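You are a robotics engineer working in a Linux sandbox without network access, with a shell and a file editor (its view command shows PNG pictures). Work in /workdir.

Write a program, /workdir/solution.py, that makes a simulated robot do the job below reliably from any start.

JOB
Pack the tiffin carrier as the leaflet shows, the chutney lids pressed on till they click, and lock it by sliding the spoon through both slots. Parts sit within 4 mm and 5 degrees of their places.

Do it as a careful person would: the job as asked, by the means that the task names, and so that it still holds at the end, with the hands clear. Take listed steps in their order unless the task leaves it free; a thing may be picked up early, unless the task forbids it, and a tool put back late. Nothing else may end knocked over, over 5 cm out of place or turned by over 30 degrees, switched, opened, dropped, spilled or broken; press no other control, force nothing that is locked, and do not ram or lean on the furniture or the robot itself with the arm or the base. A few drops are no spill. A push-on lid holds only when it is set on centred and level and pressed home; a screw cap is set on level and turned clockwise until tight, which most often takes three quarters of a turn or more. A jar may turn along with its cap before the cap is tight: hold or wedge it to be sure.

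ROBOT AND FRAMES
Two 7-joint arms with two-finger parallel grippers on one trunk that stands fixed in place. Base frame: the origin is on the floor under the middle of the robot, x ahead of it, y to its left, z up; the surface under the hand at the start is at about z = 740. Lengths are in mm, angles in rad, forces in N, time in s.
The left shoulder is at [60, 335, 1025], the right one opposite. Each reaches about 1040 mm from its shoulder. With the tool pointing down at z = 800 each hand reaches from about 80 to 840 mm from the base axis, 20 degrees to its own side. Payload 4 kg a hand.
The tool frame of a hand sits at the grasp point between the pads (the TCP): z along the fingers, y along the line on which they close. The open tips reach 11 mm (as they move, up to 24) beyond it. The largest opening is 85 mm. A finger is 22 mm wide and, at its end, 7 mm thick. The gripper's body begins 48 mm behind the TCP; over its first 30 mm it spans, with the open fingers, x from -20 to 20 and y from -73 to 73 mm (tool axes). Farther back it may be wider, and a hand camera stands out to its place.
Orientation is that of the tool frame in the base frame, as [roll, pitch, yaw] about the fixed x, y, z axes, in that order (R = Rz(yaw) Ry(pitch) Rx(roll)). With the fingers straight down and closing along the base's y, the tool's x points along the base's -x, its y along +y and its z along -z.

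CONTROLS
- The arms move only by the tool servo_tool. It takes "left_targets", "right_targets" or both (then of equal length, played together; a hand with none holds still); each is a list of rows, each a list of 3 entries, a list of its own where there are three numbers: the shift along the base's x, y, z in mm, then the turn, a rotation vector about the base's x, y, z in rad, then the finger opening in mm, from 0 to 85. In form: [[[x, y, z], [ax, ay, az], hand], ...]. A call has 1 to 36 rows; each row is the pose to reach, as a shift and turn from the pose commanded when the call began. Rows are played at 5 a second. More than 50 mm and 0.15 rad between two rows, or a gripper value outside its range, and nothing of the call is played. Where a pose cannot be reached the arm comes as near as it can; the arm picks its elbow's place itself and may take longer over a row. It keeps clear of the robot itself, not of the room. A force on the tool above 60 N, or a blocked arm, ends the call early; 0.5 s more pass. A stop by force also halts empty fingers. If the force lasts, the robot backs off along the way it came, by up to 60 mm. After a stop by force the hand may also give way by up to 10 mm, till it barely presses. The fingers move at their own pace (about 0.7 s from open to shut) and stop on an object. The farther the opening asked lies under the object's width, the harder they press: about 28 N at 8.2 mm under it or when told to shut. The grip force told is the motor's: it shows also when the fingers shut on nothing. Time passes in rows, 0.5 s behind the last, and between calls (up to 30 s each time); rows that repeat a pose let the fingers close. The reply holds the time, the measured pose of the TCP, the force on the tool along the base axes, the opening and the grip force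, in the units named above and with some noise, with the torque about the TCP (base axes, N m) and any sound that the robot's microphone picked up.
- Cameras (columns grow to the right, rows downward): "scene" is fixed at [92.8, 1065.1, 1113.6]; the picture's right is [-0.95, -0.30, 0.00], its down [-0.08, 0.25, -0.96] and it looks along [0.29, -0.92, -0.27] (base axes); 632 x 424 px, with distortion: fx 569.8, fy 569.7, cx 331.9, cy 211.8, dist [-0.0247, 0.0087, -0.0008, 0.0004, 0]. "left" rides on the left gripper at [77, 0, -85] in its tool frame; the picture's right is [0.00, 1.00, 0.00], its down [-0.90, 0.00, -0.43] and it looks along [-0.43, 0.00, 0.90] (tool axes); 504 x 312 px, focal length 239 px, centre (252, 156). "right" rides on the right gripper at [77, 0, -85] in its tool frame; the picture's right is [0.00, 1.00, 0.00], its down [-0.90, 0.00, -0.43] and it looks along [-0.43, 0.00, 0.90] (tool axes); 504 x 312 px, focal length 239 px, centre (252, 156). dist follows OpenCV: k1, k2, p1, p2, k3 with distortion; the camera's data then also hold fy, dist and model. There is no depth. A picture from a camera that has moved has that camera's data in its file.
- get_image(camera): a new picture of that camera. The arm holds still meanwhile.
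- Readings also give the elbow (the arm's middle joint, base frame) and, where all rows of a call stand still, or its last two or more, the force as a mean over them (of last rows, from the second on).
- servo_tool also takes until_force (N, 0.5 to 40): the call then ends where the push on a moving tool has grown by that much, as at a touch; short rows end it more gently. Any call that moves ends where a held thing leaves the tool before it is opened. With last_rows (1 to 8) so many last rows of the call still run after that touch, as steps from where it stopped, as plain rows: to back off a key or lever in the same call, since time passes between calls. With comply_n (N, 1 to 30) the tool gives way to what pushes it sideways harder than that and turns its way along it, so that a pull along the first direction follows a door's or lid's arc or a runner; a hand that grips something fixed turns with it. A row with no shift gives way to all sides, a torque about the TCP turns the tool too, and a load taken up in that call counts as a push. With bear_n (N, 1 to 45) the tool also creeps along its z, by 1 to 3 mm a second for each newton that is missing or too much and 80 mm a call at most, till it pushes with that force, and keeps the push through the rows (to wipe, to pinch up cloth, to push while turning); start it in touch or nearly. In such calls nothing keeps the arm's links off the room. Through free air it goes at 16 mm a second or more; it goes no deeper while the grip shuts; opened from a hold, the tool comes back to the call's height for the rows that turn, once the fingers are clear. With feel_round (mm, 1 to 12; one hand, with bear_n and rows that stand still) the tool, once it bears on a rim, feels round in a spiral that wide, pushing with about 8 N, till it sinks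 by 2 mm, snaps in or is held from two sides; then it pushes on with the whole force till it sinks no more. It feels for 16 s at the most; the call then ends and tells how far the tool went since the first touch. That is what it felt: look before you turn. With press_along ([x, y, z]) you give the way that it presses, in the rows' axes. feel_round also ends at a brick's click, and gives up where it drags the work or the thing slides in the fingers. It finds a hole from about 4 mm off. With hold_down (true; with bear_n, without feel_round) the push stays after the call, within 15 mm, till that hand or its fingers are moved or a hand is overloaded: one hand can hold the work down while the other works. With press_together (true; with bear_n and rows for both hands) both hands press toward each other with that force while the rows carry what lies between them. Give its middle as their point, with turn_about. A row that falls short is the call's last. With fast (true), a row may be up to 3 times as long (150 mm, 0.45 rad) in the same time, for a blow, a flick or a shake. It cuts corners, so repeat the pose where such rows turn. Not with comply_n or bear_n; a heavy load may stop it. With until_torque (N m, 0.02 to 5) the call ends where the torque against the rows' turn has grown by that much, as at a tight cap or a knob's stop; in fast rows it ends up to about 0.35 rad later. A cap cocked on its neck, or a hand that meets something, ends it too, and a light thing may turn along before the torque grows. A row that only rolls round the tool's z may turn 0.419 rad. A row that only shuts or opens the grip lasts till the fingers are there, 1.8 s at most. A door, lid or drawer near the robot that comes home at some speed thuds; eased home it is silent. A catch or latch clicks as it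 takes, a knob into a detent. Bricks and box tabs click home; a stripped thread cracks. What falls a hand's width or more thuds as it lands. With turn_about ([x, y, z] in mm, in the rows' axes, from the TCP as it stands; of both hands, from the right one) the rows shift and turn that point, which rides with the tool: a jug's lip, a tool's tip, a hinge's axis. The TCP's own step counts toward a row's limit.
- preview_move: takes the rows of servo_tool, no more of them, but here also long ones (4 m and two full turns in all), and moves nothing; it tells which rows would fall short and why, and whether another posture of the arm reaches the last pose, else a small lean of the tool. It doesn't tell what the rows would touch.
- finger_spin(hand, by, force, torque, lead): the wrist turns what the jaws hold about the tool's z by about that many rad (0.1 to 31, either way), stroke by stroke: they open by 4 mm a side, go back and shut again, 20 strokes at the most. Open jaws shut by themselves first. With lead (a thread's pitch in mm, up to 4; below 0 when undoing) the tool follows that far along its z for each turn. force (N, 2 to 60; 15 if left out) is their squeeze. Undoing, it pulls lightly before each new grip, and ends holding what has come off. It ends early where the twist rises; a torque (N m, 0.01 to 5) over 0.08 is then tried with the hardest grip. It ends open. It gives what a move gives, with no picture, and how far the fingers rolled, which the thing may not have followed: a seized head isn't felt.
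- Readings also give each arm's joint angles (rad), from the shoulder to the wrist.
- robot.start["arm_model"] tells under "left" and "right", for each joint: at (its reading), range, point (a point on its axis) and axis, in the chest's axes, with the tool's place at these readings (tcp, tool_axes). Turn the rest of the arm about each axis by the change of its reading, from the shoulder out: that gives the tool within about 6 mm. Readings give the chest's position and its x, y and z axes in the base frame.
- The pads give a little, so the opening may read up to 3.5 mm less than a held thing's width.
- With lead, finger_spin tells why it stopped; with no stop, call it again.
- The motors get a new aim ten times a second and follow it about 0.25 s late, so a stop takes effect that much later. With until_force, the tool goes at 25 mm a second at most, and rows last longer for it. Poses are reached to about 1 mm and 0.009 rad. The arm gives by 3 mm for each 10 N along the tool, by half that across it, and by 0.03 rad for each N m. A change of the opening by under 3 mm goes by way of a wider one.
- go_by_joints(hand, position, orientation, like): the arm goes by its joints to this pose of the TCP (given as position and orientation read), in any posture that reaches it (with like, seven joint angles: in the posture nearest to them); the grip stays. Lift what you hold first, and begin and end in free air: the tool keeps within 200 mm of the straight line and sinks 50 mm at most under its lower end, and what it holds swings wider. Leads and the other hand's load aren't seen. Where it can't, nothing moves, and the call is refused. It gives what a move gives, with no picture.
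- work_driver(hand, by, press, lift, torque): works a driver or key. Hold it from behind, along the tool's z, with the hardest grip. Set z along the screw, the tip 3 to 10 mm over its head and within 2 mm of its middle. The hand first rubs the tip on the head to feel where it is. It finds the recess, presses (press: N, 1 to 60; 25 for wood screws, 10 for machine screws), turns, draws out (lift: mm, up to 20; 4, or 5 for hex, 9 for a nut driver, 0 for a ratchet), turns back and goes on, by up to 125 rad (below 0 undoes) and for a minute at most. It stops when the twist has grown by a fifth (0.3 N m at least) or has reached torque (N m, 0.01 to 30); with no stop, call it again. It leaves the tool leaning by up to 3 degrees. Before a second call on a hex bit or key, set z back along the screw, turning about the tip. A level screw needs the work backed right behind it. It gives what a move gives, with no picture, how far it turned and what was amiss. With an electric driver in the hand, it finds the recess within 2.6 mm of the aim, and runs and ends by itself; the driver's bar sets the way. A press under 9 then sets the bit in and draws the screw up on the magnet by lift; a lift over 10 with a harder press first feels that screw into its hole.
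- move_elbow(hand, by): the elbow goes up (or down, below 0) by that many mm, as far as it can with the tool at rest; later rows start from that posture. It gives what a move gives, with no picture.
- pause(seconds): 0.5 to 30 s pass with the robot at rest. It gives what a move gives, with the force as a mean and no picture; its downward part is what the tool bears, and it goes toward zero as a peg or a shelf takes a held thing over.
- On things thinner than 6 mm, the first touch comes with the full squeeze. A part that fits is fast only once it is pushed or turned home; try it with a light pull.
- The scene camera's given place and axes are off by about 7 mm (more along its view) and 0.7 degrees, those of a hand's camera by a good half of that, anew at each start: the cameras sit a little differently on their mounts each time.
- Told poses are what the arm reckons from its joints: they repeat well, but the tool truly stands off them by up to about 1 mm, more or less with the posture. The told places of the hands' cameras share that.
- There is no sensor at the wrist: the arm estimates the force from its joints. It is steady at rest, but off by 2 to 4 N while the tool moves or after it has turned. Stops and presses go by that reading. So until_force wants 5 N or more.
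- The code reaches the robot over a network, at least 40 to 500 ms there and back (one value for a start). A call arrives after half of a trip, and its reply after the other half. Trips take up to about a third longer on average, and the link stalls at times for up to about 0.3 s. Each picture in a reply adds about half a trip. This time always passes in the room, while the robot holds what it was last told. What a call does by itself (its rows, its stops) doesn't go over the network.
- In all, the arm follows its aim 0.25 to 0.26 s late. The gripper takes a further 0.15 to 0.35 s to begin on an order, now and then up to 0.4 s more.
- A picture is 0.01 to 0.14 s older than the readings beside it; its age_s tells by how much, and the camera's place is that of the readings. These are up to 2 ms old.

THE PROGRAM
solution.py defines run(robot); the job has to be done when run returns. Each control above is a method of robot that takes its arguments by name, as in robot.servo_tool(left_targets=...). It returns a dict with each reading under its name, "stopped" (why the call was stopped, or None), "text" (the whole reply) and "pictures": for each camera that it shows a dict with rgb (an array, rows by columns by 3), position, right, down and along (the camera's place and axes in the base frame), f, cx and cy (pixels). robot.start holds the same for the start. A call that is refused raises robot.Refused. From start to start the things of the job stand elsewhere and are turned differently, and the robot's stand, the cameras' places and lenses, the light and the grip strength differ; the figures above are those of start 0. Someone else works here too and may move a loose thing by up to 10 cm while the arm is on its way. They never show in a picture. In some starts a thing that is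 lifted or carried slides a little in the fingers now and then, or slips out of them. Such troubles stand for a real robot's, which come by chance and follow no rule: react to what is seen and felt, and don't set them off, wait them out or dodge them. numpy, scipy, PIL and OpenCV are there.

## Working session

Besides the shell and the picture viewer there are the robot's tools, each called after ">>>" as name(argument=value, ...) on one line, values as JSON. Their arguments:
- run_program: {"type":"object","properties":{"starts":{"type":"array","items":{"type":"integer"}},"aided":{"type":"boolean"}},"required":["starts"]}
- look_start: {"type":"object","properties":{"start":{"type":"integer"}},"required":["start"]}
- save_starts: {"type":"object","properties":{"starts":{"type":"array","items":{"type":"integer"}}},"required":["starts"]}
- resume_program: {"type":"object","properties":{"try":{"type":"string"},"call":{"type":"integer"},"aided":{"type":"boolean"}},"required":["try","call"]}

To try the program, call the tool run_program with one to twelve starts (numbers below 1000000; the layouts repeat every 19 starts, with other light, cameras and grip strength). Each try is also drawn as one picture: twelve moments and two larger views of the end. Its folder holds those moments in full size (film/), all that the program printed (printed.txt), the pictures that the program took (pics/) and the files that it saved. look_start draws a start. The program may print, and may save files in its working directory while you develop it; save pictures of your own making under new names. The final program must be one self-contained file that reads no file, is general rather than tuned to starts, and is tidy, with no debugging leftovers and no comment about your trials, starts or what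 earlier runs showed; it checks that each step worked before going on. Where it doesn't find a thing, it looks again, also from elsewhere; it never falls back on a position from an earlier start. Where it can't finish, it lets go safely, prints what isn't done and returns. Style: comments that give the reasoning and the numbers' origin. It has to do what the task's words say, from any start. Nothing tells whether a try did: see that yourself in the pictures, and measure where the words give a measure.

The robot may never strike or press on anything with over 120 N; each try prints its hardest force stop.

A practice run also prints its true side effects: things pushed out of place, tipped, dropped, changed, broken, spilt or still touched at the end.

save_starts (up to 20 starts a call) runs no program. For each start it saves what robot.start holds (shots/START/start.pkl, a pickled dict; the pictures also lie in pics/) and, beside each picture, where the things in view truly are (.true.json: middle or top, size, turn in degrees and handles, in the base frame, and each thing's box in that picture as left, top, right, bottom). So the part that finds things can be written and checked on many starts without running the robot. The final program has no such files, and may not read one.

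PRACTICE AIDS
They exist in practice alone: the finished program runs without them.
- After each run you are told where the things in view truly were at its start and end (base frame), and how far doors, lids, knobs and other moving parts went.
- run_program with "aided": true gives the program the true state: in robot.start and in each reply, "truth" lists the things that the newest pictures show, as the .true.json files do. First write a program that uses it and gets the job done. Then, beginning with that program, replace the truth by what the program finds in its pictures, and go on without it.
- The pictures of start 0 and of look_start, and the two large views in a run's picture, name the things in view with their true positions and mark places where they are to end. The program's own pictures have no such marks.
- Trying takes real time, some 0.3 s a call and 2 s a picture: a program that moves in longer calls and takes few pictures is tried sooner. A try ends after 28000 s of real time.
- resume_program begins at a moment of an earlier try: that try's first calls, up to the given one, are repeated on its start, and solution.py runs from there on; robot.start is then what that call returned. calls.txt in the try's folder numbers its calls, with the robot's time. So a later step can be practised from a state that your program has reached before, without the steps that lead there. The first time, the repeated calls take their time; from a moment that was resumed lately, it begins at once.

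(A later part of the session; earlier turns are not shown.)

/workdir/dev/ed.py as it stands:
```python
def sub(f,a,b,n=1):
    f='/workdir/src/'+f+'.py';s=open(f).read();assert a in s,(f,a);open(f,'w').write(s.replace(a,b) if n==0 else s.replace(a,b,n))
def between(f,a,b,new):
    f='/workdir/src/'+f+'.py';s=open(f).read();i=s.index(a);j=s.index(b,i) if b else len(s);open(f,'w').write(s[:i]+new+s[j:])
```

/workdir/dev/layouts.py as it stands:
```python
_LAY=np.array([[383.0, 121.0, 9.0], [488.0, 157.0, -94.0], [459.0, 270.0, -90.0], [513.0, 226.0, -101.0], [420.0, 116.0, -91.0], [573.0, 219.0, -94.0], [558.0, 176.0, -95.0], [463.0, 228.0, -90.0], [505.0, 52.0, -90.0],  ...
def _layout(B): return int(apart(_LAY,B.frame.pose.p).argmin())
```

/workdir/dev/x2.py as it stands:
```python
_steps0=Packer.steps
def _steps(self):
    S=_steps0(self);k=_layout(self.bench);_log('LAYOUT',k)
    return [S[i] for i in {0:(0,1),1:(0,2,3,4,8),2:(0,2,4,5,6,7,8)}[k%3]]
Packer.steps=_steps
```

>>> run_program(starts=[0,3,6,1,4,29,2,24,27], aided=true)

```text
start 0: the program ran to its end; ended at 1031 s after 562 calls; force stops 0; side effects: none; picture: runs/010_start0/film.png
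truly, at the start (base frame, mm): tiffin frame middle [383.0, 121.0, 845.0], turned 9.0 degrees; red-banded tin middle [474.0, 320.0, 772.0], turned -90.0 degrees; yellow-banded tin middle [324.0, 490.0, 772.0], turned -90.0 degrees; green-banded tin middle [324.0, 320.0, 772.0], turned -90.0 degrees; fried pakoda middle [249.0, 191.0, 752.0], turned -59.0 degrees; fried pakoda middle [219.0, -120.0, 752.0], turned 81.0 degrees; fried pakoda middle [570.0, -154.0, 752.0], turned -3.0 degrees; fried pakoda middle [313.0, -73.0, 756.0], turned 120.0 degrees; fried pakoda middle [257.0, 85.0, 752.0], turned 91.0 degrees; fried pakoda middle [271.0, -16.0, 756.0], turned -101.0 degrees; hard-boiled egg middle [526.0, -372.0, 760.0], turned 33.0 degrees; hard-boiled egg middle [247.0, -362.0, 760.0], turned -73.0 degrees; mint chutney pot middle [433.0, -24.0, 760.0], turned -147.0 degrees; tomato chutney pot middle [437.0, -107.0, 760.0], turned -90.0 degrees; tiffin lid middle [474.0, 490.0, 755.0], turned -90.0 degrees; locking spoon middle [501.0, -144.0, 757.0], turned -90.0 degrees
truly, at the end (base frame, mm): tiffin frame middle [383.0, 121.0, 845.0], turned 9.0 degrees; red-banded tin middle [385.0, 121.0, 774.0], turned -170.0 degrees; yellow-banded tin middle [324.0, 490.0, 772.0], turned -90.0 degrees; green-banded tin middle [324.0, 320.0, 772.0], turned -90.0 degrees; fried pakoda middle [418.0, 149.0, 764.0], turned 39.0 degrees; fried pakoda middle [395.0, 80.0, 764.0], turned -85.0 degrees; fried pakoda middle [344.0, 136.0, 764.0], turned 157.0 degrees; fried pakoda middle [354.0, 88.0, 764.0], turned -128.0 degrees; fried pakoda middle [426.0, 106.0, 764.0], turned -20.0 degrees; fried pakoda middle [377.0, 160.0, 764.0], turned -74.0 degrees; hard-boiled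 egg middle [526.0, -372.0, 760.0], turned 33.0 degrees; hard-boiled egg middle [247.0, -362.0, 760.0], turned -73.0 degrees; mint chutney pot middle [437.0, -26.0, 760.0], turned -148.0 degrees; tomato chutney pot middle [441.0, -109.0, 760.0], turned -90.0 degrees; tiffin lid middle [474.0, 490.0, 755.0], turned -90.0 degrees; locking spoon middle [504.0, -146.0, 757.0], turned -90.0 degrees
no nudge
no nudge
no nudge
no nudge
no nudge
the fingers met something above the pakoda
no nudge
the pakoda is not where it was
no nudge
the left hand did not get there: it fell short
no nudge
the pakoda is not where it was
no nudge
no nudge
sim 1030.6 real 1486 pics 100

start 3: the program ran to its end; ended at 1209 s after 693 calls; force stops 0; side effects: none; picture: runs/010_start3/film.png
truly, at the start (base frame, mm): tiffin frame middle [513.0, 226.0, 845.0], turned -101.0 degrees; red-banded tin middle [574.0, 420.0, 772.0], turned -90.0 degrees; yellow-banded tin middle [424.0, 590.0, 772.0], turned -90.0 degrees; green-banded tin middle [424.0, 420.0, 772.0], turned -90.0 degrees; fried pakoda middle [370.0, 259.0, 752.0], turned 160.0 degrees; fried pakoda middle [321.0, -115.0, 752.0], turned -12.0 degrees; fried pakoda middle [328.0, 52.0, 752.0], turned 143.0 degrees; fried pakoda middle [657.0, -38.0, 752.0], turned 22.0 degrees; fried pakoda middle [453.0, 7.0, 756.0], turned 178.0 degrees; fried pakoda middle [457.0, 78.0, 756.0], turned 155.0 degrees; hard-boiled egg middle [573.0, -263.0, 760.0], turned -128.0 degrees; hard-boiled egg middle [401.0, -135.0, 764.0], turned -102.0 degrees; mint chutney pot middle [368.0, 167.0, 756.0], turned 130.0 degrees; tomato chutney pot middle [537.0, -7.0, 760.0], turned -90.0 degrees; tiffin lid middle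 [574.0, 590.0, 755.0], turned -90.0 degrees; locking spoon middle [601.0, -44.0, 757.0], turned -90.0 degrees
truly, at the end (base frame, mm): tiffin frame middle [513.0, 226.0, 845.0], turned -101.0 degrees; red-banded tin middle [513.0, 224.0, 774.0], turned -101.0 degrees; yellow-banded tin middle [424.0, 590.0, 772.0], turned -90.0 degrees; green-banded tin middle [424.0, 420.0, 772.0], turned -90.0 degrees; fried pakoda middle [370.0, 259.0, 752.0], turned 160.0 degrees; fried pakoda middle [527.0, 183.0, 764.0], turned -72.0 degrees; fried pakoda middle [328.0, 52.0, 752.0], turned 143.0 degrees; fried pakoda middle [495.0, 267.0, 764.0], turned 108.0 degrees; fried pakoda middle [546.0, 256.0, 764.0], turned -136.0 degrees; fried pakoda middle [481.0, 189.0, 764.0], turned -123.0 degrees; hard-boiled egg middle [573.0, -263.0, 760.0], turned -128.0 degrees; hard-boiled egg middle [401.0, -135.0, 764.0], turned -102.0 degrees; mint chutney pot middle [368.0, 167.0, 756.0], turned 130.0 degrees; tomato chutney pot middle [537.0, -7.0, 760.0], turned -90.0 degrees; tiffin lid middle [574.0, 590.0, 755.0], turned -90.0 degrees; locking spoon middle [601.0, -43.0, 757.0], turned -90.0 degrees
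the pakoda slipped out of the fingers
the pakoda slipped out of the fingers
the pakoda slipped out of the fingers
a pakoda is not in its place
the pakoda slipped out of the fingers
~~~~^^^^^^^^^^^^^^^
  File "solution.py", line 1562, in run
    Packer(robot).pack()
    ~~~~~~~~~~~~~~~~~~^^
  File "solution.py", line 1556, in pack
    self.attempt(*step)
    ~~~~~~~~~~~~^^^^^^^
  File "solution.py", line 1537, in attempt
    raise Trouble("gave up")
<run_path>.Trouble: gave up

sim 1208.8 real 1653 pics 121

start 6: the program ran to its end; ended at 1803 s after 847 calls; force stops 0; side effects: none; picture: runs/010_start6/film.png
truly, at the start (base frame, mm): tiffin frame middle [558.0, 176.0, 845.0], turned -95.0 degrees; red-banded tin middle [598.0, 365.0, 772.0], turned -91.0 degrees; yellow-banded tin middle [450.0, 537.0, 772.0], turned -91.0 degrees; green-banded tin middle [448.0, 367.0, 772.0], turned -91.0 degrees; fried pakoda middle [676.0, 178.0, 752.0], turned -8.0 degrees; fried pakoda middle [419.0, -6.0, 756.0], turned 71.0 degrees; fried pakoda middle [404.0, 91.0, 752.0], turned 84.0 degrees; fried pakoda middle [585.0, -68.0, 756.0], turned 48.0 degrees; fried pakoda middle [418.0, 222.0, 752.0], turned -138.0 degrees; fried pakoda middle [726.0, -138.0, 752.0], turned 78.0 degrees; hard-boiled egg middle [510.0, -185.0, 764.0], turned 99.0 degrees; hard-boiled egg middle [413.0, -268.0, 760.0], turned -117.0 degrees; mint chutney pot middle [356.0, -116.0, 756.0], turned 18.0 degrees; tomato chutney pot middle [504.0, -303.0, 756.0], turned -10.0 degrees; tiffin lid middle [600.0, 535.0, 755.0], turned -91.0 degrees; locking spoon middle [651.0, -93.0, 757.0], turned -90.0 degrees
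truly, at the end (base frame, mm): tiffin frame middle [557.0, 173.0, 845.0], turned -94.0 degrees; red-banded tin middle [557.0, 172.0, 774.0], turned -95.0 degrees; yellow-banded tin middle [450.0, 537.0, 772.0], turned -91.0 degrees; green-banded tin middle [448.0, 367.0, 772.0], turned -91.0 degrees; fried pakoda middle [532.0, 131.0, 764.0], turned -124.0 degrees; fried pakoda middle [519.0, 176.0, 764.0], turned -2.0 degrees; fried pakoda middle [537.0, 213.0, 764.0], turned 117.0 degrees; fried pakoda middle [574.0, 131.0, 764.0], turned 111.0 degrees; fried pakoda middle [585.0, 207.0, 764.0], turned -128.0 degrees; fried pakoda middle [601.0, 170.0, 764.0], turned -5.0 degrees; hard-boiled egg middle [510.0, -185.0, 764.0], turned 99.0 degrees; hard-boiled egg middle [413.0, -268.0, 760.0], turned -117.0 degrees; mint chutney pot middle [356.0, -116.0, 756.0], turned 18.0 degrees; tomato chutney pot middle [504.0, -303.0, 756.0], turned -10.0 degrees; tiffin lid middle [600.0, 535.0, 755.0], turned -91.0 degrees; locking spoon middle [651.0, -93.0, 757.0], turned -90.0 degrees
the red tin caught 179 mm above its seat
the red tin caught 177 mm above its seat
the red tin caught 177 mm above its seat
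the red tin slipped out of the fingers
the frame is not where it was
no nudge
no nudge
no nudge
sim 1802.8 real 2192 pics 145

start 1: the program ran to its end; ended at 618 s after 368 calls; force stops 0; side effects: none; picture: runs/010_start1/film.png
truly, at the start (base frame, mm): tiffin frame middle [488.0, 157.0, 845.0], turned -94.0 degrees; red-banded tin middle [524.0, 370.0, 772.0], turned -90.0 degrees; yellow-banded tin middle [374.0, 540.0, 772.0], turned -90.0 degrees; green-banded tin middle [374.0, 370.0, 772.0], turned -90.0 degrees; fried pakoda middle [341.0, 17.0, 756.0], turned -90.0 degrees; fried pakoda middle [399.0, -298.0, 752.0], turned 21.0 degrees; fried pakoda middle [277.0, 68.0, 752.0], turned 155.0 degrees; fried pakoda middle [369.0, -135.0, 756.0], turned -8.0 degrees; fried pakoda middle [312.0, 133.0, 752.0], turned 143.0 degrees; fried pakoda middle [274.0, -111.0, 752.0], turned -172.0 degrees; hard-boiled egg middle [416.0, -61.0, 764.0], turned -61.0 degrees; hard-boiled egg middle [667.0, -259.0, 760.0], turned 170.0 degrees; mint chutney pot middle [613.0, -131.0, 756.0], turned -123.0 degrees; tomato chutney pot middle [419.0, 17.0, 760.0], turned 115.0 degrees; tiffin lid middle [524.0, 540.0, 755.0], turned -90.0 degrees; locking spoon middle [551.0, -94.0, 757.0], turned -90.0 degrees
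truly, at the end (base frame, mm): tiffin frame middle [488.0, 157.0, 845.0], turned -94.0 degrees; red-banded tin middle [487.0, 156.0, 774.0], turned -94.0 degrees; yellow-banded tin middle [489.0, 155.0, 826.0], turned -94.0 degrees; green-banded tin middle [489.0, 156.0, 878.0], turned -94.0 degrees; fried pakoda middle [341.0, 17.0, 756.0], turned -90.0 degrees; fried pakoda middle [399.0, -298.0, 752.0], turned 21.0 degrees; fried pakoda middle [277.0, 68.0, 752.0], turned 155.0 degrees; fried pakoda middle [369.0, -135.0, 756.0], turned -8.0 degrees; fried pakoda middle [312.0, 133.0, 752.0], turned 143.0 degrees; fried pakoda middle [274.0, -111.0, 752.0], turned -172.0 degrees; mint chutney pot middle [613.0, -131.0, 756.0], turned -123.0 degrees; tomato chutney pot middle [419.0, 17.0, 760.0], turned 115.0 degrees; tiffin lid middle [489.0, 157.0, 913.0], turned -94.0 degrees; locking spoon middle [551.0, -94.0, 757.0], turned -90.0 degrees; green pot lid middle [492.0, -203.0, 749.0], turned -90.0 degrees; red pot lid middle [492.0, -130.0, 749.0], turned -90.0 degrees
a egg is not in its place
sim 618.3 real 881 pics 67

start 4: the program ran to its end; ended at 659 s after 370 calls; force stops 0; side effects: none; picture: runs/010_start4/film.png
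truly, at the start (base frame, mm): tiffin frame middle [420.0, 116.0, 845.0], turned -91.0 degrees; red-banded tin middle [470.0, 310.0, 772.0], turned -90.0 degrees; yellow-banded tin middle [319.0, 479.0, 772.0], turned -90.0 degrees; green-banded tin middle [320.0, 309.0, 772.0], turned -90.0 degrees; fried pakoda middle [223.0, 112.0, 752.0], turned 20.0 degrees; fried pakoda middle [369.0, -365.0, 752.0], turned -179.0 degrees; fried pakoda middle [235.0, 172.0, 752.0], turned 166.0 degrees; fried pakoda middle [541.0, 27.0, 752.0], turned -108.0 degrees; fried pakoda middle [280.0, 90.0, 752.0], turned -91.0 degrees; fried pakoda middle [578.0, -139.0, 752.0], turned -12.0 degrees; hard-boiled egg middle [229.0, -264.0, 760.0], turned -66.0 degrees; hard-boiled egg middle [445.0, -344.0, 760.0], turned -8.0 degrees; mint chutney pot middle [577.0, -214.0, 756.0], turned -55.0 degrees; tomato chutney pot middle [223.0, -107.0, 756.0], turned -163.0 degrees; tiffin lid middle [469.0, 480.0, 755.0], turned -90.0 degrees; locking spoon middle [501.0, -144.0, 757.0], turned -90.0 degrees
truly, at the end (base frame, mm): tiffin frame middle [421.0, 116.0, 845.0], turned -91.0 degrees; red-banded tin middle [421.0, 116.0, 774.0], turned -91.0 degrees; yellow-banded tin middle [422.0, 116.0, 826.0], turned -91.0 degrees; green-banded tin middle [420.0, 116.0, 878.0], turned -91.0 degrees; fried pakoda middle [223.0, 112.0, 752.0], turned 20.0 degrees; fried pakoda middle [369.0, -365.0, 752.0], turned -179.0 degrees; fried pakoda middle [235.0, 172.0, 752.0], turned 166.0 degrees; fried pakoda middle [541.0, 27.0, 752.0], turned -108.0 degrees; fried pakoda middle [280.0, 90.0, 752.0], turned -91.0 degrees; fried pakoda middle [578.0, -139.0, 752.0], turned -12.0 degrees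; mint chutney pot middle [577.0, -214.0, 756.0], turned -55.0 degrees; tomato chutney pot middle [223.0, -107.0, 756.0], turned -163.0 degrees; tiffin lid middle [420.0, 115.0, 913.0], turned -91.0 degrees; locking spoon middle [501.0, -144.0, 757.0], turned -90.0 degrees; green pot lid middle [438.0, -217.0, 749.0], turned -87.0 degrees; red pot lid middle [425.0, -143.0, 749.0], turned 12.0 degrees
the yellow tin has shifted in the fingers
sim 659.2 real 944 pics 67

start 29: the program ran to its end; ended at 651 s after 359 calls; force stops 0; side effects: none; picture: runs/010_start29/film.png
truly, at the start (base frame, mm): tiffin frame middle [491.0, 220.0, 845.0], turned 111.0 degrees; red-banded tin middle [568.0, 423.0, 772.0], turned -90.0 degrees; yellow-banded tin middle [419.0, 593.0, 772.0], turned -90.0 degrees; green-banded tin middle [418.0, 423.0, 772.0], turned -90.0 degrees; fried pakoda middle [348.0, 289.0, 752.0], turned 37.0 degrees; fried pakoda middle [467.0, -144.0, 756.0], turned 90.0 degrees; fried pakoda middle [542.0, -132.0, 756.0], turned -95.0 degrees; fried pakoda middle [323.0, 7.0, 752.0], turned -40.0 degrees; fried pakoda middle [630.0, 258.0, 752.0], turned 69.0 degrees; fried pakoda middle [414.0, -70.0, 756.0], turned -38.0 degrees; hard-boiled egg middle [395.0, -142.0, 764.0], turned -90.0 degrees; hard-boiled egg middle [680.0, -62.0, 760.0], turned -73.0 degrees; mint chutney pot middle [526.0, 79.0, 760.0], turned -5.0 degrees; tomato chutney pot middle [399.0, -253.0, 756.0], turned -166.0 degrees; tiffin lid middle [569.0, 593.0, 755.0], turned -90.0 degrees; locking spoon middle [601.0, -43.0, 757.0], turned -90.0 degrees
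truly, at the end (base frame, mm): tiffin frame middle [491.0, 221.0, 845.0], turned 111.0 degrees; red-banded tin middle [492.0, 221.0, 774.0], turned -69.0 degrees; yellow-banded tin middle [493.0, 221.0, 826.0], turned -69.0 degrees; green-banded tin middle [493.0, 222.0, 878.0], turned -69.0 degrees; fried pakoda middle [348.0, 289.0, 752.0], turned 37.0 degrees; fried pakoda middle [467.0, -144.0, 756.0], turned 90.0 degrees; fried pakoda middle [542.0, -132.0, 756.0], turned -95.0 degrees; fried pakoda middle [323.0, 7.0, 752.0], turned -40.0 degrees; fried pakoda middle [630.0, 258.0, 752.0], turned 69.0 degrees; fried pakoda middle [414.0, -70.0, 756.0], turned -38.0 degrees; mint chutney pot middle [526.0, 79.0, 760.0], turned -5.0 degrees; tomato chutney pot middle [399.0, -253.0, 756.0], turned -166.0 degrees; tiffin lid middle [493.0, 220.0, 913.0], turned -69.0 degrees; locking spoon middle [601.0, -43.0, 757.0], turned -90.0 degrees; green pot lid middle [478.0, -229.0, 745.0], turned 165.0 degrees; red pot lid middle [519.0, -37.0, 749.0], turned -1.0 degrees
sim 651.2 real 919 pics 62

start 2: the program ran to its end; ended at 707 s after 423 calls; force stops 0; side effects: none; picture: runs/010_start2/film.png
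truly, at the start (base frame, mm): tiffin frame middle [459.0, 270.0, 845.0], turned -90.0 degrees; red-banded tin middle [505.0, 463.0, 772.0], turned -89.0 degrees; yellow-banded tin middle [352.0, 631.0, 772.0], turned -89.0 degrees; green-banded tin middle [355.0, 461.0, 772.0], turned -89.0 degrees; fried pakoda middle [251.0, 144.0, 752.0], turned -54.0 degrees; fried pakoda middle [305.0, -199.0, 752.0], turned 94.0 degrees; fried pakoda middle [572.0, 281.0, 752.0], turned 157.0 degrees; fried pakoda middle [322.0, 324.0, 752.0], turned 113.0 degrees; fried pakoda middle [403.0, 57.0, 756.0], turned 178.0 degrees; fried pakoda middle [349.0, 7.0, 756.0], turned 155.0 degrees; hard-boiled egg middle [574.0, -172.0, 760.0], turned -166.0 degrees; hard-boiled egg middle [480.0, 43.0, 764.0], turned -137.0 degrees; mint chutney pot middle [273.0, 31.0, 756.0], turned -116.0 degrees; tomato chutney pot middle [308.0, 242.0, 756.0], turned 20.0 degrees; tiffin lid middle [502.0, 633.0, 755.0], turned -89.0 degrees; locking spoon middle [551.0, 6.0, 757.0], turned -90.0 degrees
truly, at the end (base frame, mm): tiffin frame middle [459.0, 270.0, 845.0], turned -90.0 degrees; red-banded tin middle [460.0, 269.0, 774.0], turned -91.0 degrees; yellow-banded tin middle [460.0, 269.0, 826.0], turned -89.0 degrees; green-banded tin middle [460.0, 269.0, 878.0], turned -91.0 degrees; fried pakoda middle [251.0, 144.0, 752.0], turned -54.0 degrees; fried pakoda middle [305.0, -199.0, 752.0], turned 94.0 degrees; fried pakoda middle [572.0, 281.0, 752.0], turned 157.0 degrees; fried pakoda middle [322.0, 324.0, 752.0], turned 113.0 degrees; fried pakoda middle [403.0, 57.0, 756.0], turned 178.0 degrees; fried pakoda middle [349.0, 7.0, 756.0], turned 155.0 degrees; hard-boiled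 egg middle [574.0, -172.0, 760.0], turned -166.0 degrees; hard-boiled egg middle [480.0, 43.0, 764.0], turned -137.0 degrees; tiffin lid middle [458.0, 270.0, 913.0], turned -90.0 degrees; locking spoon middle [551.0, 6.0, 757.0], turned -90.0 degrees; folded yellow t-shirt middle [483.0, -459.0, 770.0], turned -89.0 degrees; red tray middle [429.0, 547.0, 746.0], turned -89.0 degrees
the red pot caught 12 mm above its place
sim 707.1 real 1051 pics 74

start 24: the program ran to its end; ended at 601 s after 354 calls; force stops 0; side effects: none; picture: runs/010_start24/film.png
truly, at the start (base frame, mm): tiffin frame middle [573.0, 219.0, 845.0], turned -94.0 degrees; red-banded tin middle [574.0, 420.0, 772.0], turned -90.0 degrees; yellow-banded tin middle [424.0, 590.0, 772.0], turned -90.0 degrees; green-banded tin middle [424.0, 420.0, 772.0], turned -90.0 degrees; fried pakoda middle [402.0, 211.0, 752.0], turned -150.0 degrees; fried pakoda middle [471.0, -241.0, 752.0], turned 123.0 degrees; fried pakoda middle [383.0, 65.0, 756.0], turned -16.0 degrees; fried pakoda middle [476.0, -87.0, 756.0], turned 6.0 degrees; fried pakoda middle [331.0, 281.0, 752.0], turned 103.0 degrees; fried pakoda middle [465.0, 8.0, 756.0], turned 160.0 degrees; hard-boiled egg middle [679.0, -54.0, 760.0], turned -57.0 degrees; hard-boiled egg middle [361.0, -261.0, 760.0], turned 45.0 degrees; mint chutney pot middle [525.0, 78.0, 760.0], turned 146.0 degrees; tomato chutney pot middle [542.0, -239.0, 756.0], turned -2.0 degrees; tiffin lid middle [574.0, 590.0, 755.0], turned -90.0 degrees; locking spoon middle [601.0, -44.0, 757.0], turned -90.0 degrees
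truly, at the end (base frame, mm): tiffin frame middle [573.0, 219.0, 845.0], turned -94.0 degrees; red-banded tin middle [574.0, 217.0, 774.0], turned -94.0 degrees; yellow-banded tin middle [573.0, 218.0, 826.0], turned -94.0 degrees; green-banded tin middle [574.0, 220.0, 878.0], turned -94.0 degrees; fried pakoda middle [402.0, 211.0, 752.0], turned -150.0 degrees; fried pakoda middle [471.0, -241.0, 752.0], turned 123.0 degrees; fried pakoda middle [383.0, 65.0, 756.0], turned -16.0 degrees; fried pakoda middle [476.0, -87.0, 756.0], turned 6.0 degrees; fried pakoda middle [331.0, 281.0, 752.0], turned 103.0 degrees; fried pakoda middle [465.0, 8.0, 756.0], turned 160.0 degrees; hard-boiled egg middle [679.0, -54.0, 760.0], turned -57.0 degrees; hard-boiled egg middle [361.0, -261.0, 760.0], turned 45.0 degrees; tiffin lid middle [573.0, 218.0, 913.0], turned -94.0 degrees; locking spoon middle [601.0, -44.0, 757.0], turned -90.0 degrees; folded yellow t-shirt middle [533.0, -509.0, 770.0], turned -89.0 degrees; red tray middle [499.0, 505.0, 746.0], turned -90.0 degrees
sim 601.1 real 910 pics 63

start 27: the program ran to its end; ended at 716 s after 357 calls; force stops 0; side effects: none; picture: runs/010_start27/film.png
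truly, at the start (base frame, mm): tiffin frame middle [505.0, 52.0, 845.0], turned -90.0 degrees; red-banded tin middle [574.0, 270.0, 772.0], turned -90.0 degrees; yellow-banded tin middle [424.0, 440.0, 772.0], turned -90.0 degrees; green-banded tin middle [424.0, 270.0, 772.0], turned -90.0 degrees; fried pakoda middle [368.0, 52.0, 752.0], turned 25.0 degrees; fried pakoda middle [411.0, -73.0, 756.0], turned -78.0 degrees; fried pakoda middle [319.0, -197.0, 752.0], turned 92.0 degrees; fried pakoda middle [628.0, 29.0, 752.0], turned 106.0 degrees; fried pakoda middle [378.0, -8.0, 752.0], turned 65.0 degrees; fried pakoda middle [310.0, -115.0, 752.0], turned 41.0 degrees; hard-boiled egg middle [455.0, -406.0, 760.0], turned -113.0 degrees; hard-boiled egg middle [516.0, -319.0, 764.0], turned -6.0 degrees; mint chutney pot middle [537.0, -85.0, 760.0], turned -90.0 degrees; tomato chutney pot middle [674.0, -231.0, 756.0], turned -71.0 degrees; tiffin lid middle [574.0, 440.0, 755.0], turned -90.0 degrees; locking spoon middle [601.0, -193.0, 757.0], turned -90.0 degrees
truly, at the end (base frame, mm): tiffin frame middle [506.0, 52.0, 845.0], turned -90.0 degrees; red-banded tin middle [506.0, 52.0, 774.0], turned -90.0 degrees; yellow-banded tin middle [505.0, 54.0, 826.0], turned -90.0 degrees; green-banded tin middle [507.0, 54.0, 878.0], turned -90.0 degrees; fried pakoda middle [368.0, 52.0, 752.0], turned 25.0 degrees; fried pakoda middle [411.0, -73.0, 756.0], turned -78.0 degrees; fried pakoda middle [319.0, -197.0, 752.0], turned 92.0 degrees; fried pakoda middle [628.0, 29.0, 752.0], turned 106.0 degrees; fried pakoda middle [378.0, -8.0, 752.0], turned 65.0 degrees; fried pakoda middle [310.0, -115.0, 752.0], turned 41.0 degrees; hard-boiled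 egg middle [455.0, -406.0, 760.0], turned -113.0 degrees; hard-boiled egg middle [516.0, -319.0, 764.0], turned -6.0 degrees; tiffin lid middle [505.0, 54.0, 913.0], turned -90.0 degrees; locking spoon middle [601.0, -193.0, 757.0], turned -90.0 degrees; folded yellow t-shirt middle [534.0, -659.0, 770.0], turned -89.0 degrees; folded yellow t-shirt middle [537.0, -655.0, 750.0], turned -91.0 degrees
sim 715.8 real 1057 pics 63
```

```bash
cd /workdir
grep -n "PLAN green pot " runs/010_start24/log.txt | head -1; sed -n '/PLAN green pot [lr][ei][fg]/,/PLAN tiffin/p' runs/010_start24/log.txt | grep -v "frame err\| look " | cut -c1-420 | sed 's/tilt 0.[01] //; s/\] \[[ 0-9.-]*\] err/] err/'
```

```text
80:287s c152 PLAN green pot left direct 2.7 [90  8  0] goal [576.2 248.1 856. ] 0.1s real 424
287s c152 PLAN green pot left direct 2.7 [90  8  0] goal [576.2 248.1 856. ] 0.1s real 424
294s c154 ELBOW [ 0.4  0.8 -0.4  1.4  0.4  1.2  0.7]
295s c155   grip 63.0 -> 63.3 0.0 F [ 1.9 -1.  -1.1]
298s c158   sight green pot 0.82 [524.6  75.8 744. ] yaw 0.0 moved [-0.1 -1.  -0. ] err [-0.4 -2.2 -0. ] yaw 0.2 ttilt 0
301s c159   feel_to left 0.8 [-0.3  0.4  0.6] z 782.6 F [ 0.9  0.5 -0.3]
303s c160   grip 36.0 -> 45.3 17.2 F [ 0.9  0.3 -0.7]
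311s c165   held green pot 0.51 moved [-0.1 -2.  -0.3] err [-0.4 -3.7  1. ] yaw -0.0 ttilt 0
311s c165   sight green tin 0.34 [573.5 216.  849.5] yaw -95.2 moved [-0.  -0.2 -0.5] err [-0.5 -2.  -0.5] yaw -0.2 ttilt 0
315s c169   held green pot 0.43 moved [-0.2  0.  -0. ] err [-1.1 -4.   1.1] yaw -0.2 ttilt 0
315s c169   sight green tin 0.29 [573.4 216.5 849.3] yaw -94.7 moved [-0.1  0.4 -0.7] err [-0.6 -1.5 -0.7] yaw 0.3 ttilt 0
320s c171   feel_to left 0.7 [-0.2 -0.3  0.6] z 894.9 F [ 2.3 -0.5  2. ]
321s c172   grip 52.3 -> 52.8 0.0 F [1.8 2.  2. ]
324s c175   sight green tin 0.33 [573.2 218.9 849.3] yaw -94.6 moved [-0.2  2.4 -0.7] err [ 0.2 -1.1 -0.7] yaw 0.4 ttilt 0
330s c178 ELBOW [-0.4  0.5 -0.4  1.5 -0.3  1.1  1.4]
333s c182   sight green tin 0.57 [573.3 218.6 849.3] yaw -94.7 moved [ 0.2 -0.3 -0.7] err [ 0.3 -1.4 -0.7] yaw 0.3 ttilt 0
333s c182 REL green tin [573.0, 220.0, 878.0] -95.0 0 (-0.2,1.2 -124d z872 t0)
333s c182   sight green pot 0.64 [575.9 247.8 856.1] yaw -4.7 moved [ 0.1 -2.4  0.1] err [-1.1 -4.2  0.1] yaw 0.1 ttilt 0
342s c185   grip 53.0 -> 53.1 0.2 F [2.5 0.1 2.4]
344s c188   sight green tin 0.30 [573.3 217.9 849.8] yaw -94.7 moved [-0.  -0.7 -0.2] err [ 0.3 -2.1 -0.2] yaw 0.3 ttilt 0
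348s c189   feel_to left 0.2 [ 0.2 -0.   0.1] z 894.2 F [-1.6  0.4 -0.7]
349s c190   grip 41.0 -> 45.3 10.0 F [ 0.6 -1.3  0.6]
350s c191   feel_to left 2.1 [-0.3 -2.1  0.3] z 894.4 F [-4.1 -3.9  0.7]
352s c192   grip 53.0 -> 52.8 0.0 F [-1.2 -1.2  0.8]
354s c193 NUDGED green pot [ 0.1  3.3 -0.1] 0.1 [-90  -8   0] 3.5
355s c195   sight green tin 0.28 [573.3 217.5 849.9] yaw -94.7 moved [-0.  -0.4 -0.1] err [ 0.3 -2.5 -0.1] yaw 0.3 ttilt 0
362s c201   sight green tin 0.51 [573.4 219.  849.4] yaw -94.7 moved [ 0.1  1.4 -0.7] err [ 0.4 -1.  -0.6] yaw 0.3 ttilt 0
362s c201 REL green tin [573.0, 220.0, 878.0] -95.0 0 (-0.1,0.2 -124d z872 t0)
362s c201   sight green pot 0.54 [575.6 250.7 855.9] yaw -4.7 moved [-0.4 -0.8 -0.1] err [-0.4 -1.3 -0.1] yaw 0.1 ttilt 0
370s c206   sight red pot 0.84 [ 541.3 -240.4  740. ] yaw -0.0 moved [-0.  -3.9  0. ] err [-0.7 -1.4  0. ] yaw -0.2 ttilt 0
370s c206 PLAN red pot left direct 2.7 [105  -8   0] goal [570.8 187.1 856. ] 0.0s real 545
374s c208   grip 63.0 -> 63.3 0.0 F [-1.4  0.9 -1.3]
376s c211   sight red pot 0.83 [ 541.5 -241.   740. ] yaw 0.0 moved [ 0.2 -0.6  0. ] err [-0.5 -2.   0. ] yaw -0.2 ttilt 0
380s c212   feel_to left 0.8 [ 0.4  0.6 -0.4] z 777.7 F [ 0.9  2.1 -1.1]
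381s c213   grip 36.0 -> 45.6 16.8 F [ 0.3  2.1 -0.1]
390s c217 ELBOW [ 0.2  0.5  0.   1.3 -0.2  1.3  1.5]
391s c219   held red pot 0.48 moved [-0.1 -1.5 -0. ] err [-0.8 -2.7 -0.2] yaw 0.1 ttilt 0
391s c219   sight green tin 0.18 [573.4 219.3 849.9] yaw -94.6 moved [-0.1  0.3 -0.1] err [ 0.3 -0.7 -0.1] yaw 0.4 ttilt 0
396s c223   held red pot 0.55 moved [-0.   0.3  0. ] err [ 0.1 -2.8  0.1] yaw -0.2 ttilt 0
396s c223   sight green tin 0.19 [573.6 218.9 849.9] yaw -94.8 moved [ 0.2 -0.3 -0.1] err [ 0.5 -1.1 -0.1] yaw 0.2 ttilt 0
400s c225   feel_to left 0.7 [ 0.4 -0.5  0.2] z 894.3 F [-0.4  1.4 -2.5]
402s c226   grip 52.6 -> 52.8 0.0 F [-1.5  2.1 -4.4]
405s c229   sight green tin 0.28 [573.5 219.2 849.9] yaw -94.8 moved [-0.1  0.3 -0.1] err [ 0.5 -0.8 -0.1] yaw 0.2 ttilt 0
412s c235   sight green tin 0.57 [573.2 218.3 849.3] yaw -94.7 moved [-0.3 -0.9 -0.7] err [ 0.2 -1.7 -0.7] yaw 0.3 ttilt 0
412s c235 REL green tin [573.0, 220.0, 878.0] -95.0 0 (-0.1,0.2 -124d z872 t0) (-1.9,0.6 74d z872 t0)
412s c235   sight green pot 0.60 [575.  249.3 856. ] yaw -4.6 moved [-0.3 -0.8  0. ] err [-1.  -2.7  0. ] yaw -0.2 ttilt 0
412s c235   sight red pot 0.62 [570.7 187.1 855.9] yaw -19.7 moved [-0.2  1.1 -0.2] err [-0.3 -2.9 -0.1] yaw -0.2 ttilt 0
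419s c240   sight green pot lid 0.85 [ 541.8 -154.9  744. ] yaw -0.0 moved [ 0.1 -2.7  0. ] [-0.  0. -0.] 
419s c240 PLAN green pot lid left direct 4.0 [-120    0    0] goal [575.  249.3 880.5] 0.0s real 611
426s c242 ELBOW [ 0.9  1.1  0.4  0.7 -0.4  1.3 -1.7]
427s c243   grip 64.2 -> 64.5 0.1 F [ 2.4  0.6 -2.1]
430s c246   sight green pot lid 0.76 [ 541.5 -154.9  744.1] yaw 0.0 moved [-0.3 -0.1  0.1] [-0.  0.  0.] 
433s c247   feel_to left 0.6 [ 0.5 -0.1 -0.3] z 766.0 F [1.3 1.6 1.3]
434s c248   grip 42.0 -> 52.5 20.2 F [2.4 3.  0.2]
442s c252 ELBOW [ 0.4  0.6  0.4  1.3 -0.2  1.3 -1.5]
443s c254   held green pot lid 0.42 moved [0.  0.5 0.4] 
443s c254   sight green tin 0.22 [573.4 217.6 849.9] yaw -94.6 moved [ 0.2 -0.7 -0.1] err [ 0.4 -2.4 -0.1] yaw 0.4 ttilt 0
448s c258   held green pot lid 0.42 moved [0.  0.  0.3] 
448s c258   sight green tin 0.24 [573.4 217.6 849.6] yaw -94.9 moved [ 0.  -0.  -0.4] err [ 0.4 -2.4 -0.4] yaw 0.1 ttilt 0
452s c260   feel_to left 1.1 [0.  0.2 1.1] z 903.1 F [ 0.2 -1.5  3.8]
455s c261 SOUND heard snap
455s c261 TEXT  time_s: 454.7 | left_position: [575.6, 250.1, 902.0] | left_wrist_force: [-0.6, 0.8, 8.3] | left_mean force: [-1.23, 0.33, 8.71] | left_moment: [-0.06, -0.11, 0.06] | left_grip_width: 52.5 | left_gripper_force: 19.4 | right_position: [379.7, -520.0, 1130.5] | right_wrist_force: [2.2, 1.3, -0.3] | right_mean force: [2.3, 1.26, -0.39] | right_moment: [0.18, 0.18, 0.48] | right_grip_width: 85.2 | right_g
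457s c262 TEXT  time_s: 457.4 | left_position: [577.0, 250.2, 901.6] | left_wrist_force: [-2.6, -0.5, 19.4] | left_mean force: [-3.16, 0.89, 18.84] | left_moment: [0.08, 0.11, -0.05] | left_grip_width: 52.5 | left_gripper_force: 20.1 | right_position: [379.4, -520.1, 1130.5] | right_wrist_force: [2.5, 1.4, -0.9] | right_mean force: [2.36, 1.39, -0.48] | right_moment: [0.14, 0.19, 0.46] | right_grip_width: 85.2 | righ
460s c263 TEXT  time_s: 459.9 | left_position: [577.1, 250.0, 885.5] | left_wrist_force: [-3.6, 2.0, 29.9] | left_mean force: [-2.76, 1.41, 23.42] | left_moment: [-0.23, 0.65, 0.01] | left_grip_width: 51.9 | left_gripper_force: 19.2 | right_position: [379.1, -520.3, 1130.5] | right_wrist_force: [2.3, 1.3, -1.1] | right_mean force: [2.25, 1.18, -1.01] | right_moment: [0.22, 0.18, 0.38] | right_grip_width: 85.2 | right
463s c264 TEXT  time_s: 462.6 | left_position: [577.4, 250.0, 885.1] | left_wrist_force: [-6.4, 2.3, 39.2] | left_mean force: [-6.07, 2.28, 38.69] | left_moment: [-0.18, 0.76, -0.09] | left_grip_width: 51.9 | left_gripper_force: 18.5 | right_position: [378.9, -520.4, 1130.5] | right_wrist_force: [2.3, 0.2, -1.2] | right_mean force: [2.35, 0.62, -1.24] | right_moment: [0.44, 0.15, 0.39] | right_grip_width: 85.2 | righ
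465s c265 TEXT  time_s: 465.2 | left_position: [575.7, 249.8, 885.2] | left_wrist_force: [0.0, 2.2, 5.2] | left_mean force: [-0.2, 1.04, 7.72] | left_moment: [-0.38, 0.01, 0.03] | left_grip_width: 51.9 | left_gripper_force: 18.4 | right_position: [379.6, -520.2, 1130.4] | right_wrist_force: [2.0, -0.5, -1.6] | right_mean force: [1.89, -0.3, -1.54] | right_moment: [0.56, 0.23, 0.34] | right_grip_width: 85.2 | right_gr
467s c266   grip 58.9 -> 59.1 0.0 F [1.2 1.2 1.1]
478s c275   sight green tin 0.51 [574.  218.  849.4] yaw -94.5 moved [ 0.6  0.4 -0.6] err [-0.  -2.  -0.6] yaw 0.5 ttilt 0
478s c275 REL green tin [574.0, 220.0, 878.0] -95.0 0 (0.9,-0.7 -126d z872 t0) (-0.9,0.7 74d z872 t0)
485s c280   sight red pot lid 0.81 [541.7 -81.7 744.1] yaw 0.0 moved [ 0.1 -2.4  0.1] [-0.  0.  0.] 
485s c280 PLAN red pot lid left direct 2.6 [45  0  0] goal [571.6 186.8 880.4] 0.1s real 723
492s c282 ELBOW [ 0.6  1.  -0.2  1.   0.2  1.2  1.5]
493s c283   grip 69.0 -> 69.3 0.1 F [-2.2  3.   2.5]
495s c286   sight red pot lid 0.80 [541.3 -81.9 744.2] yaw 0.0 moved [-0.3 -0.2  0.1] [ 0. -0. -0.] 
498s c287   feel_to left 0.9 [ 0.6  0.6 -0.3] z 766.0 F [-1.6  3.1  1.8]
500s c288   grip 42.0 -> 52.8 20.8 F [-2.2  1.4  0.7]
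507s c293   held red pot lid 0.47 moved [-0.  -1.2  0.3] 
507s c293   sight green tin 0.22 [573.9 218.7 849.9] yaw -94.9 moved [-0.   0.6 -0.1] err [-0.1 -1.3 -0.1] yaw 0.1 ttilt 0
511s c297   held red pot lid 0.47 moved [0.  0.1 0.4] 
511s c297   sight green tin 0.26 [573.9 218.8 849.8] yaw -94.8 moved [-0.1  0.1 -0.2] err [-0.1 -1.2 -0.2] yaw 0.2 ttilt 0
516s c299   feel_to left 1.1 [ 0.2 -0.1  1. ] z 902.9 F [0.7 0.5 0.4]
518s c300 SOUND heard snap
518s c300 TEXT  time_s: 518.3 | left_position: [571.7, 189.7, 902.1] | left_wrist_force: [0.2, 1.3, 10.6] | left_mean force: [-0.74, 1.4, 9.39] | left_moment: [-0.29, 0.5, -0.07] | left_grip_width: 52.8 | left_gripper_force: 20.8 | right_position: [379.5, -520.2, 1130.5] | right_wrist_force: [3.2, -0.3, -1.0] | right_mean force: [3.03, -0.26, -1.11] | right_moment: [0.34, 0.28, 0.6] | right_grip_width: 85.2 | right_g
521s c301 TEXT  time_s: 520.9 | left_position: [572.3, 189.3, 901.3] | left_wrist_force: [-1.5, 3.4, 20.1] | left_mean force: [-1.72, 3.11, 18.84] | left_moment: [-0.42, 0.52, 0.0] | left_grip_width: 52.8 | left_gripper_force: 20.6 | right_position: [379.3, -520.2, 1130.5] | right_wrist_force: [3.1, -0.4, -1.0] | right_mean force: [3.01, -0.32, -0.88] | right_moment: [0.37, 0.2, 0.49] | right_grip_width: 85.2 | right
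524s c302 TEXT  time_s: 523.5 | left_position: [573.1, 188.9, 885.4] | left_wrist_force: [-3.2, 1.3, 30.0] | left_mean force: [-2.36, 0.86, 24.11] | left_moment: [-0.05, 0.49, -0.13] | left_grip_width: 51.9 | left_gripper_force: 18.8 | right_position: [379.2, -520.3, 1130.5] | right_wrist_force: [3.2, 0.4, -0.9] | right_mean force: [2.92, 0.16, -1.05] | right_moment: [0.26, 0.07, 0.44] | right_grip_width: 85.2 | righ
526s c303 TEXT  time_s: 526.1 | left_position: [573.3, 188.9, 885.0] | left_wrist_force: [-6.6, 2.4, 39.4] | left_mean force: [-6.07, 1.97, 38.81] | left_moment: [-0.1, 0.84, -0.05] | left_grip_width: 51.9 | left_gripper_force: 20.0 | right_position: [379.0, -520.3, 1130.5] | right_wrist_force: [2.9, 0.2, -1.3] | right_mean force: [3.05, 0.28, -1.11] | right_moment: [0.3, 0.13, 0.35] | right_grip_width: 85.2 | right_
529s c304 TEXT  time_s: 528.8 | left_position: [571.2, 189.5, 885.5] | left_wrist_force: [1.7, 0.9, 2.9] | left_mean force: [1.0, 0.61, 7.0] | left_moment: [-0.24, 0.57, -0.16] | left_grip_width: 51.9 | left_gripper_force: 18.8 | right_position: [379.8, -520.2, 1130.3] | right_wrist_force: [2.8, 0.3, -1.6] | right_mean force: [2.77, 0.3, -1.55] | right_moment: [0.29, 0.09, 0.39] | right_grip_width: 85.2 | right_gripp
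530s c305   grip 58.9 -> 59.1 0.2 F [ 0.2 -0.1 -0.1]
541s c314   sight green tin 0.46 [574.  217.9 849.3] yaw -94.4 moved [ 0.1 -0.9 -0.7] err [-0.  -2.1 -0.7] yaw -0.4 ttilt 0
541s c314 REL green tin [574.0, 220.0, 878.0] -94.0 0 (1.9,-0.1 -127d z872 t0) (-1.9,-0.9 76d z872 t0)
547s c320   sight green tin 0.45 [573.9 217.9 849.3] yaw -94.4 moved [-0.1 -0.  -0.7] err [-0.1 -2.1 -0.7] yaw -0.4 ttilt 0
547s c320 REL green tin [574.0, 220.0, 878.0] -94.0 0 (1.9,-0.1 -127d z872 t0) (-1.9,-0.9 76d z872 t0)
555s c326   sight tiffin lid 0.73 [574.  588.4 744. ] yaw -90.0 moved [ 0.4 -0.4 -0. ] err [ 0.  -1.6 -0. ] yaw 0.0 ttilt 0
555s c326 PLAN tiffin lid left direct 0.0 [30  0  0] goal [573.9 217.9 902. ] 0.0s real 839
```

```bash
cd /workdir && cat > dev/lg.sh <<'E'
#!/bin/bash
# lg.sh run pattern before after
grep -v "frame err" runs/$1/log.txt | sed 's/tilt 0.[01] //; s/__look//; s/| \(left\|right\)_moment.*//' | grep -B$3 -A${4:-0} -E "$2" | cut -c1-190
E
chmod +x dev/lg.sh; grep SOUND runs/010*/log.txt | cut -c6- ; dev/lg.sh 010_start6 "PRINT the" 7
```

```text
010_start2/log.txt:560s c328 SOUND heard snap
010_start2/log.txt:623s c368 SOUND heard snap
010_start24/log.txt:455s c261 SOUND heard snap
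010_start24/log.txt:518s c300 SOUND heard snap
010_start27/log.txt:539s c262 SOUND heard snap
010_start27/log.txt:614s c301 SOUND heard snap
163s c68   sight red tin 0.29 [601.3 367.3 790.4] yaw -89.9 tilt 0.7 moved [ 1.5  1.  -2.8] [0.5 0.2 1.3] err [ 2.9  2.3 -0.6] yaw 0.1 ttilt 1
171s c72 look v018_l_check_load [ 624.1  168.3 1024.4] [-97   0   0] w 4.0 q3 -0.2
171s c72   sight red tin 0.29 [560.  177.1 970.5] yaw -95.4 tilt 0.6 moved [0.4 0.3 0.4] [0.4 0.2 0. ] err [2.8 2.  0.5] yaw -0.4 ttilt 0
177s c75 STOP stopped in row 10 (left hand): the force on the tool changed by as much as was asked; the commanded pose now lies on the row's line, as far along as the tool got
179s c76 STOP stopped in row 5 (left hand): the force on the tool changed by as much as was asked; the commanded pose now lies on the row's line, as far along as the tool got
181s c77 STOP stopped in row 4 (left hand): the force on the tool changed by as much as was asked; the commanded pose now lies on the row's line, as far along as the tool got
181s c77   feel_to left 178.7 [  0.6   0.6 178.7] z 974.2 F [-0.4  1.3 -0.8]
181s c77 PRINT the red tin caught 179 mm above its seat
--
298s c133 look v028_l_check_load [664.7 364.7 845.5] [89  0  0] w 4.0 q3 -0.2
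298s c133   sight red tin 0.35 [598.8 365.4 791.6] yaw -90.2 tilt 0.9 moved [-0.2 -0.4 -1.6] [-0.5 -0.9  0.6] err [ 2.   1.7 -1.4] yaw -0.2 ttilt 1
306s c137 look v029_l_check_load [ 623.3  166.7 1023.7] [84  1 -1] w 4.0 q3 -0.2
306s c137   sight red tin 0.34 [558.4 173.9 968.9] yaw -94.7 tilt 0.9 moved [ 0.1  0.2 -0.3] [ 0.8 -0.1  0.3] err [ 1.9  2.  -2.1] yaw 0.3 ttilt 1
313s c140 STOP stopped in row 12 (left hand): the force on the tool changed by as much as was asked; the commanded pose now lies on the row's line, as far along as the tool got
314s c141 STOP stopped in row 4 (left hand): the force on the tool changed by as much as was asked; the commanded pose now lies on the row's line, as far along as the tool got
314s c141   feel_to left 177.0 [ -0.3   0.1 177. ] z 972.7 F [-0.6  0.7  0.4]
314s c141 PRINT the red tin caught 177 mm above its seat
--
440s c199   sight red tin 0.34 [599.2 363.1 790.5] yaw -91.8 tilt 0.9 moved [-0.1 -0.1 -2. ] [-0.3 -0.8  0. ] err [ 1.3  1.5 -2.5] yaw 0.2 ttilt 0
448s c203 look v040_l_check_load [ 622.7  167.3 1024.6] [85  1  0] w 4.0 q3 -0.3
448s c203   sight red tin 0.33 [557.  174.5 970. ] yaw -95.1 tilt 1.2 moved [ 0.   0.6 -0.3] [ 1.   0.5 -0.1] err [ 1.6  2.1 -2. ] yaw -0.1 ttilt 1
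455s c206 STOP stopped in row 11 (left hand): the force on the tool changed by as much as was asked; the commanded pose now lies on the row's line, as far along as the tool got
456s c207 STOP stopped in row 4 (left hand): the force on the tool changed by as much as was asked; the commanded pose now lies on the row's line, as far along as the tool got
458s c208 STOP stopped in row 4 (left hand): the force on the tool changed by as much as was asked; the commanded pose now lies on the row's line, as far along as the tool got
458s c208   feel_to left 176.6 [  1.8   1.1 176.6] z 972.1 F [ 0.7  0.5 -1.2]
458s c208 PRINT the red tin caught 177 mm above its seat
--
572s c262 look v049_l_take [665.2 358.2 846.3] [-93   0   0] w 21.1 q3 -0.1
572s c262   sight red tin 0.54 [599.  361.6 743.6] yaw -93.2 moved [-0.3 -0.2 -0.2] [0.  0.  0.1] err [ 2.   1.6 -0.4] yaw -0.2 ttilt 0
576s c263   feel_to left 0.4 [-0.2  0.2 -0.4] z 795.4 F [-0.3 -0.2  0.7]
578s c264   grip -6.0 -> 4.0 19.7 F [-0.4 -0.3  0.5]
582s c267 look v050_l_check_load [665.  357.8 845.1] [-93   0   0] w 4.0 q3 -0.1
582s c267   sight red tin 0.32 [599.1 360.9 790.2] yaw -92.9 tilt 0.2 moved [-0.1 -1.  -2.8] [ 0.1 -0.4  0.4] err [ 1.   0.9 -2.8] yaw 0.1 ttilt 1
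585s c268 STOP stopped in row 9 (left hand): the held thing left the tool; the commanded pose is now the measured one
585s c268 PRINT the red tin slipped out of the fingers
--
950s c442   sight red tin 0.50 [556.2 170.6 745.8] yaw -94.7 moved [ 0.6 -0.1 -0.2] [0.  0.  0.3] err [ 0.2 -1.4 -0.2] yaw 0.3 ttilt 0
950s c442 REL red tin [556.0, 172.0, 774.0] -95.0 0 (-1.3,1.9 -3d z764 t0) (0.7,4.6 -5d z764 t0)
950s c442   sight pakoda 0.70 [572.3 130.2 752. ] yaw 111.5 moved [ 0.2  0.3 -0. ] [ 0.  -0.   1.4] err [-0.7 -0.8 -0. ] yaw -0.5 ttilt 0
950s c442   sight pakoda 0.49 [583.3 201.8 752. ] yaw -138.4 moved [ 2.4 -4.4 -0. ] [  0.   -0.  -14.1] err [-0.7 -2.2 -0. ] yaw -8.4 ttilt 0
958s c444   grip 22.2 -> 22.1 0.1 F [-0.4 -0.1 -0.8]
963s c447 look v081_r_nudge [572.1 196.4 846.1] [-154  -35    0] w 22.1 q3 0.3
963s c447   sight red tin 0.00 [556.2 170.6 746. ] yaw -94.7 moved [0. 0. 0.] [0. 0. 0.] err [ 0.2 -1.4  0. ] yaw 0.3 ttilt 0
963s c447 PRINT the frame is not where it was
```

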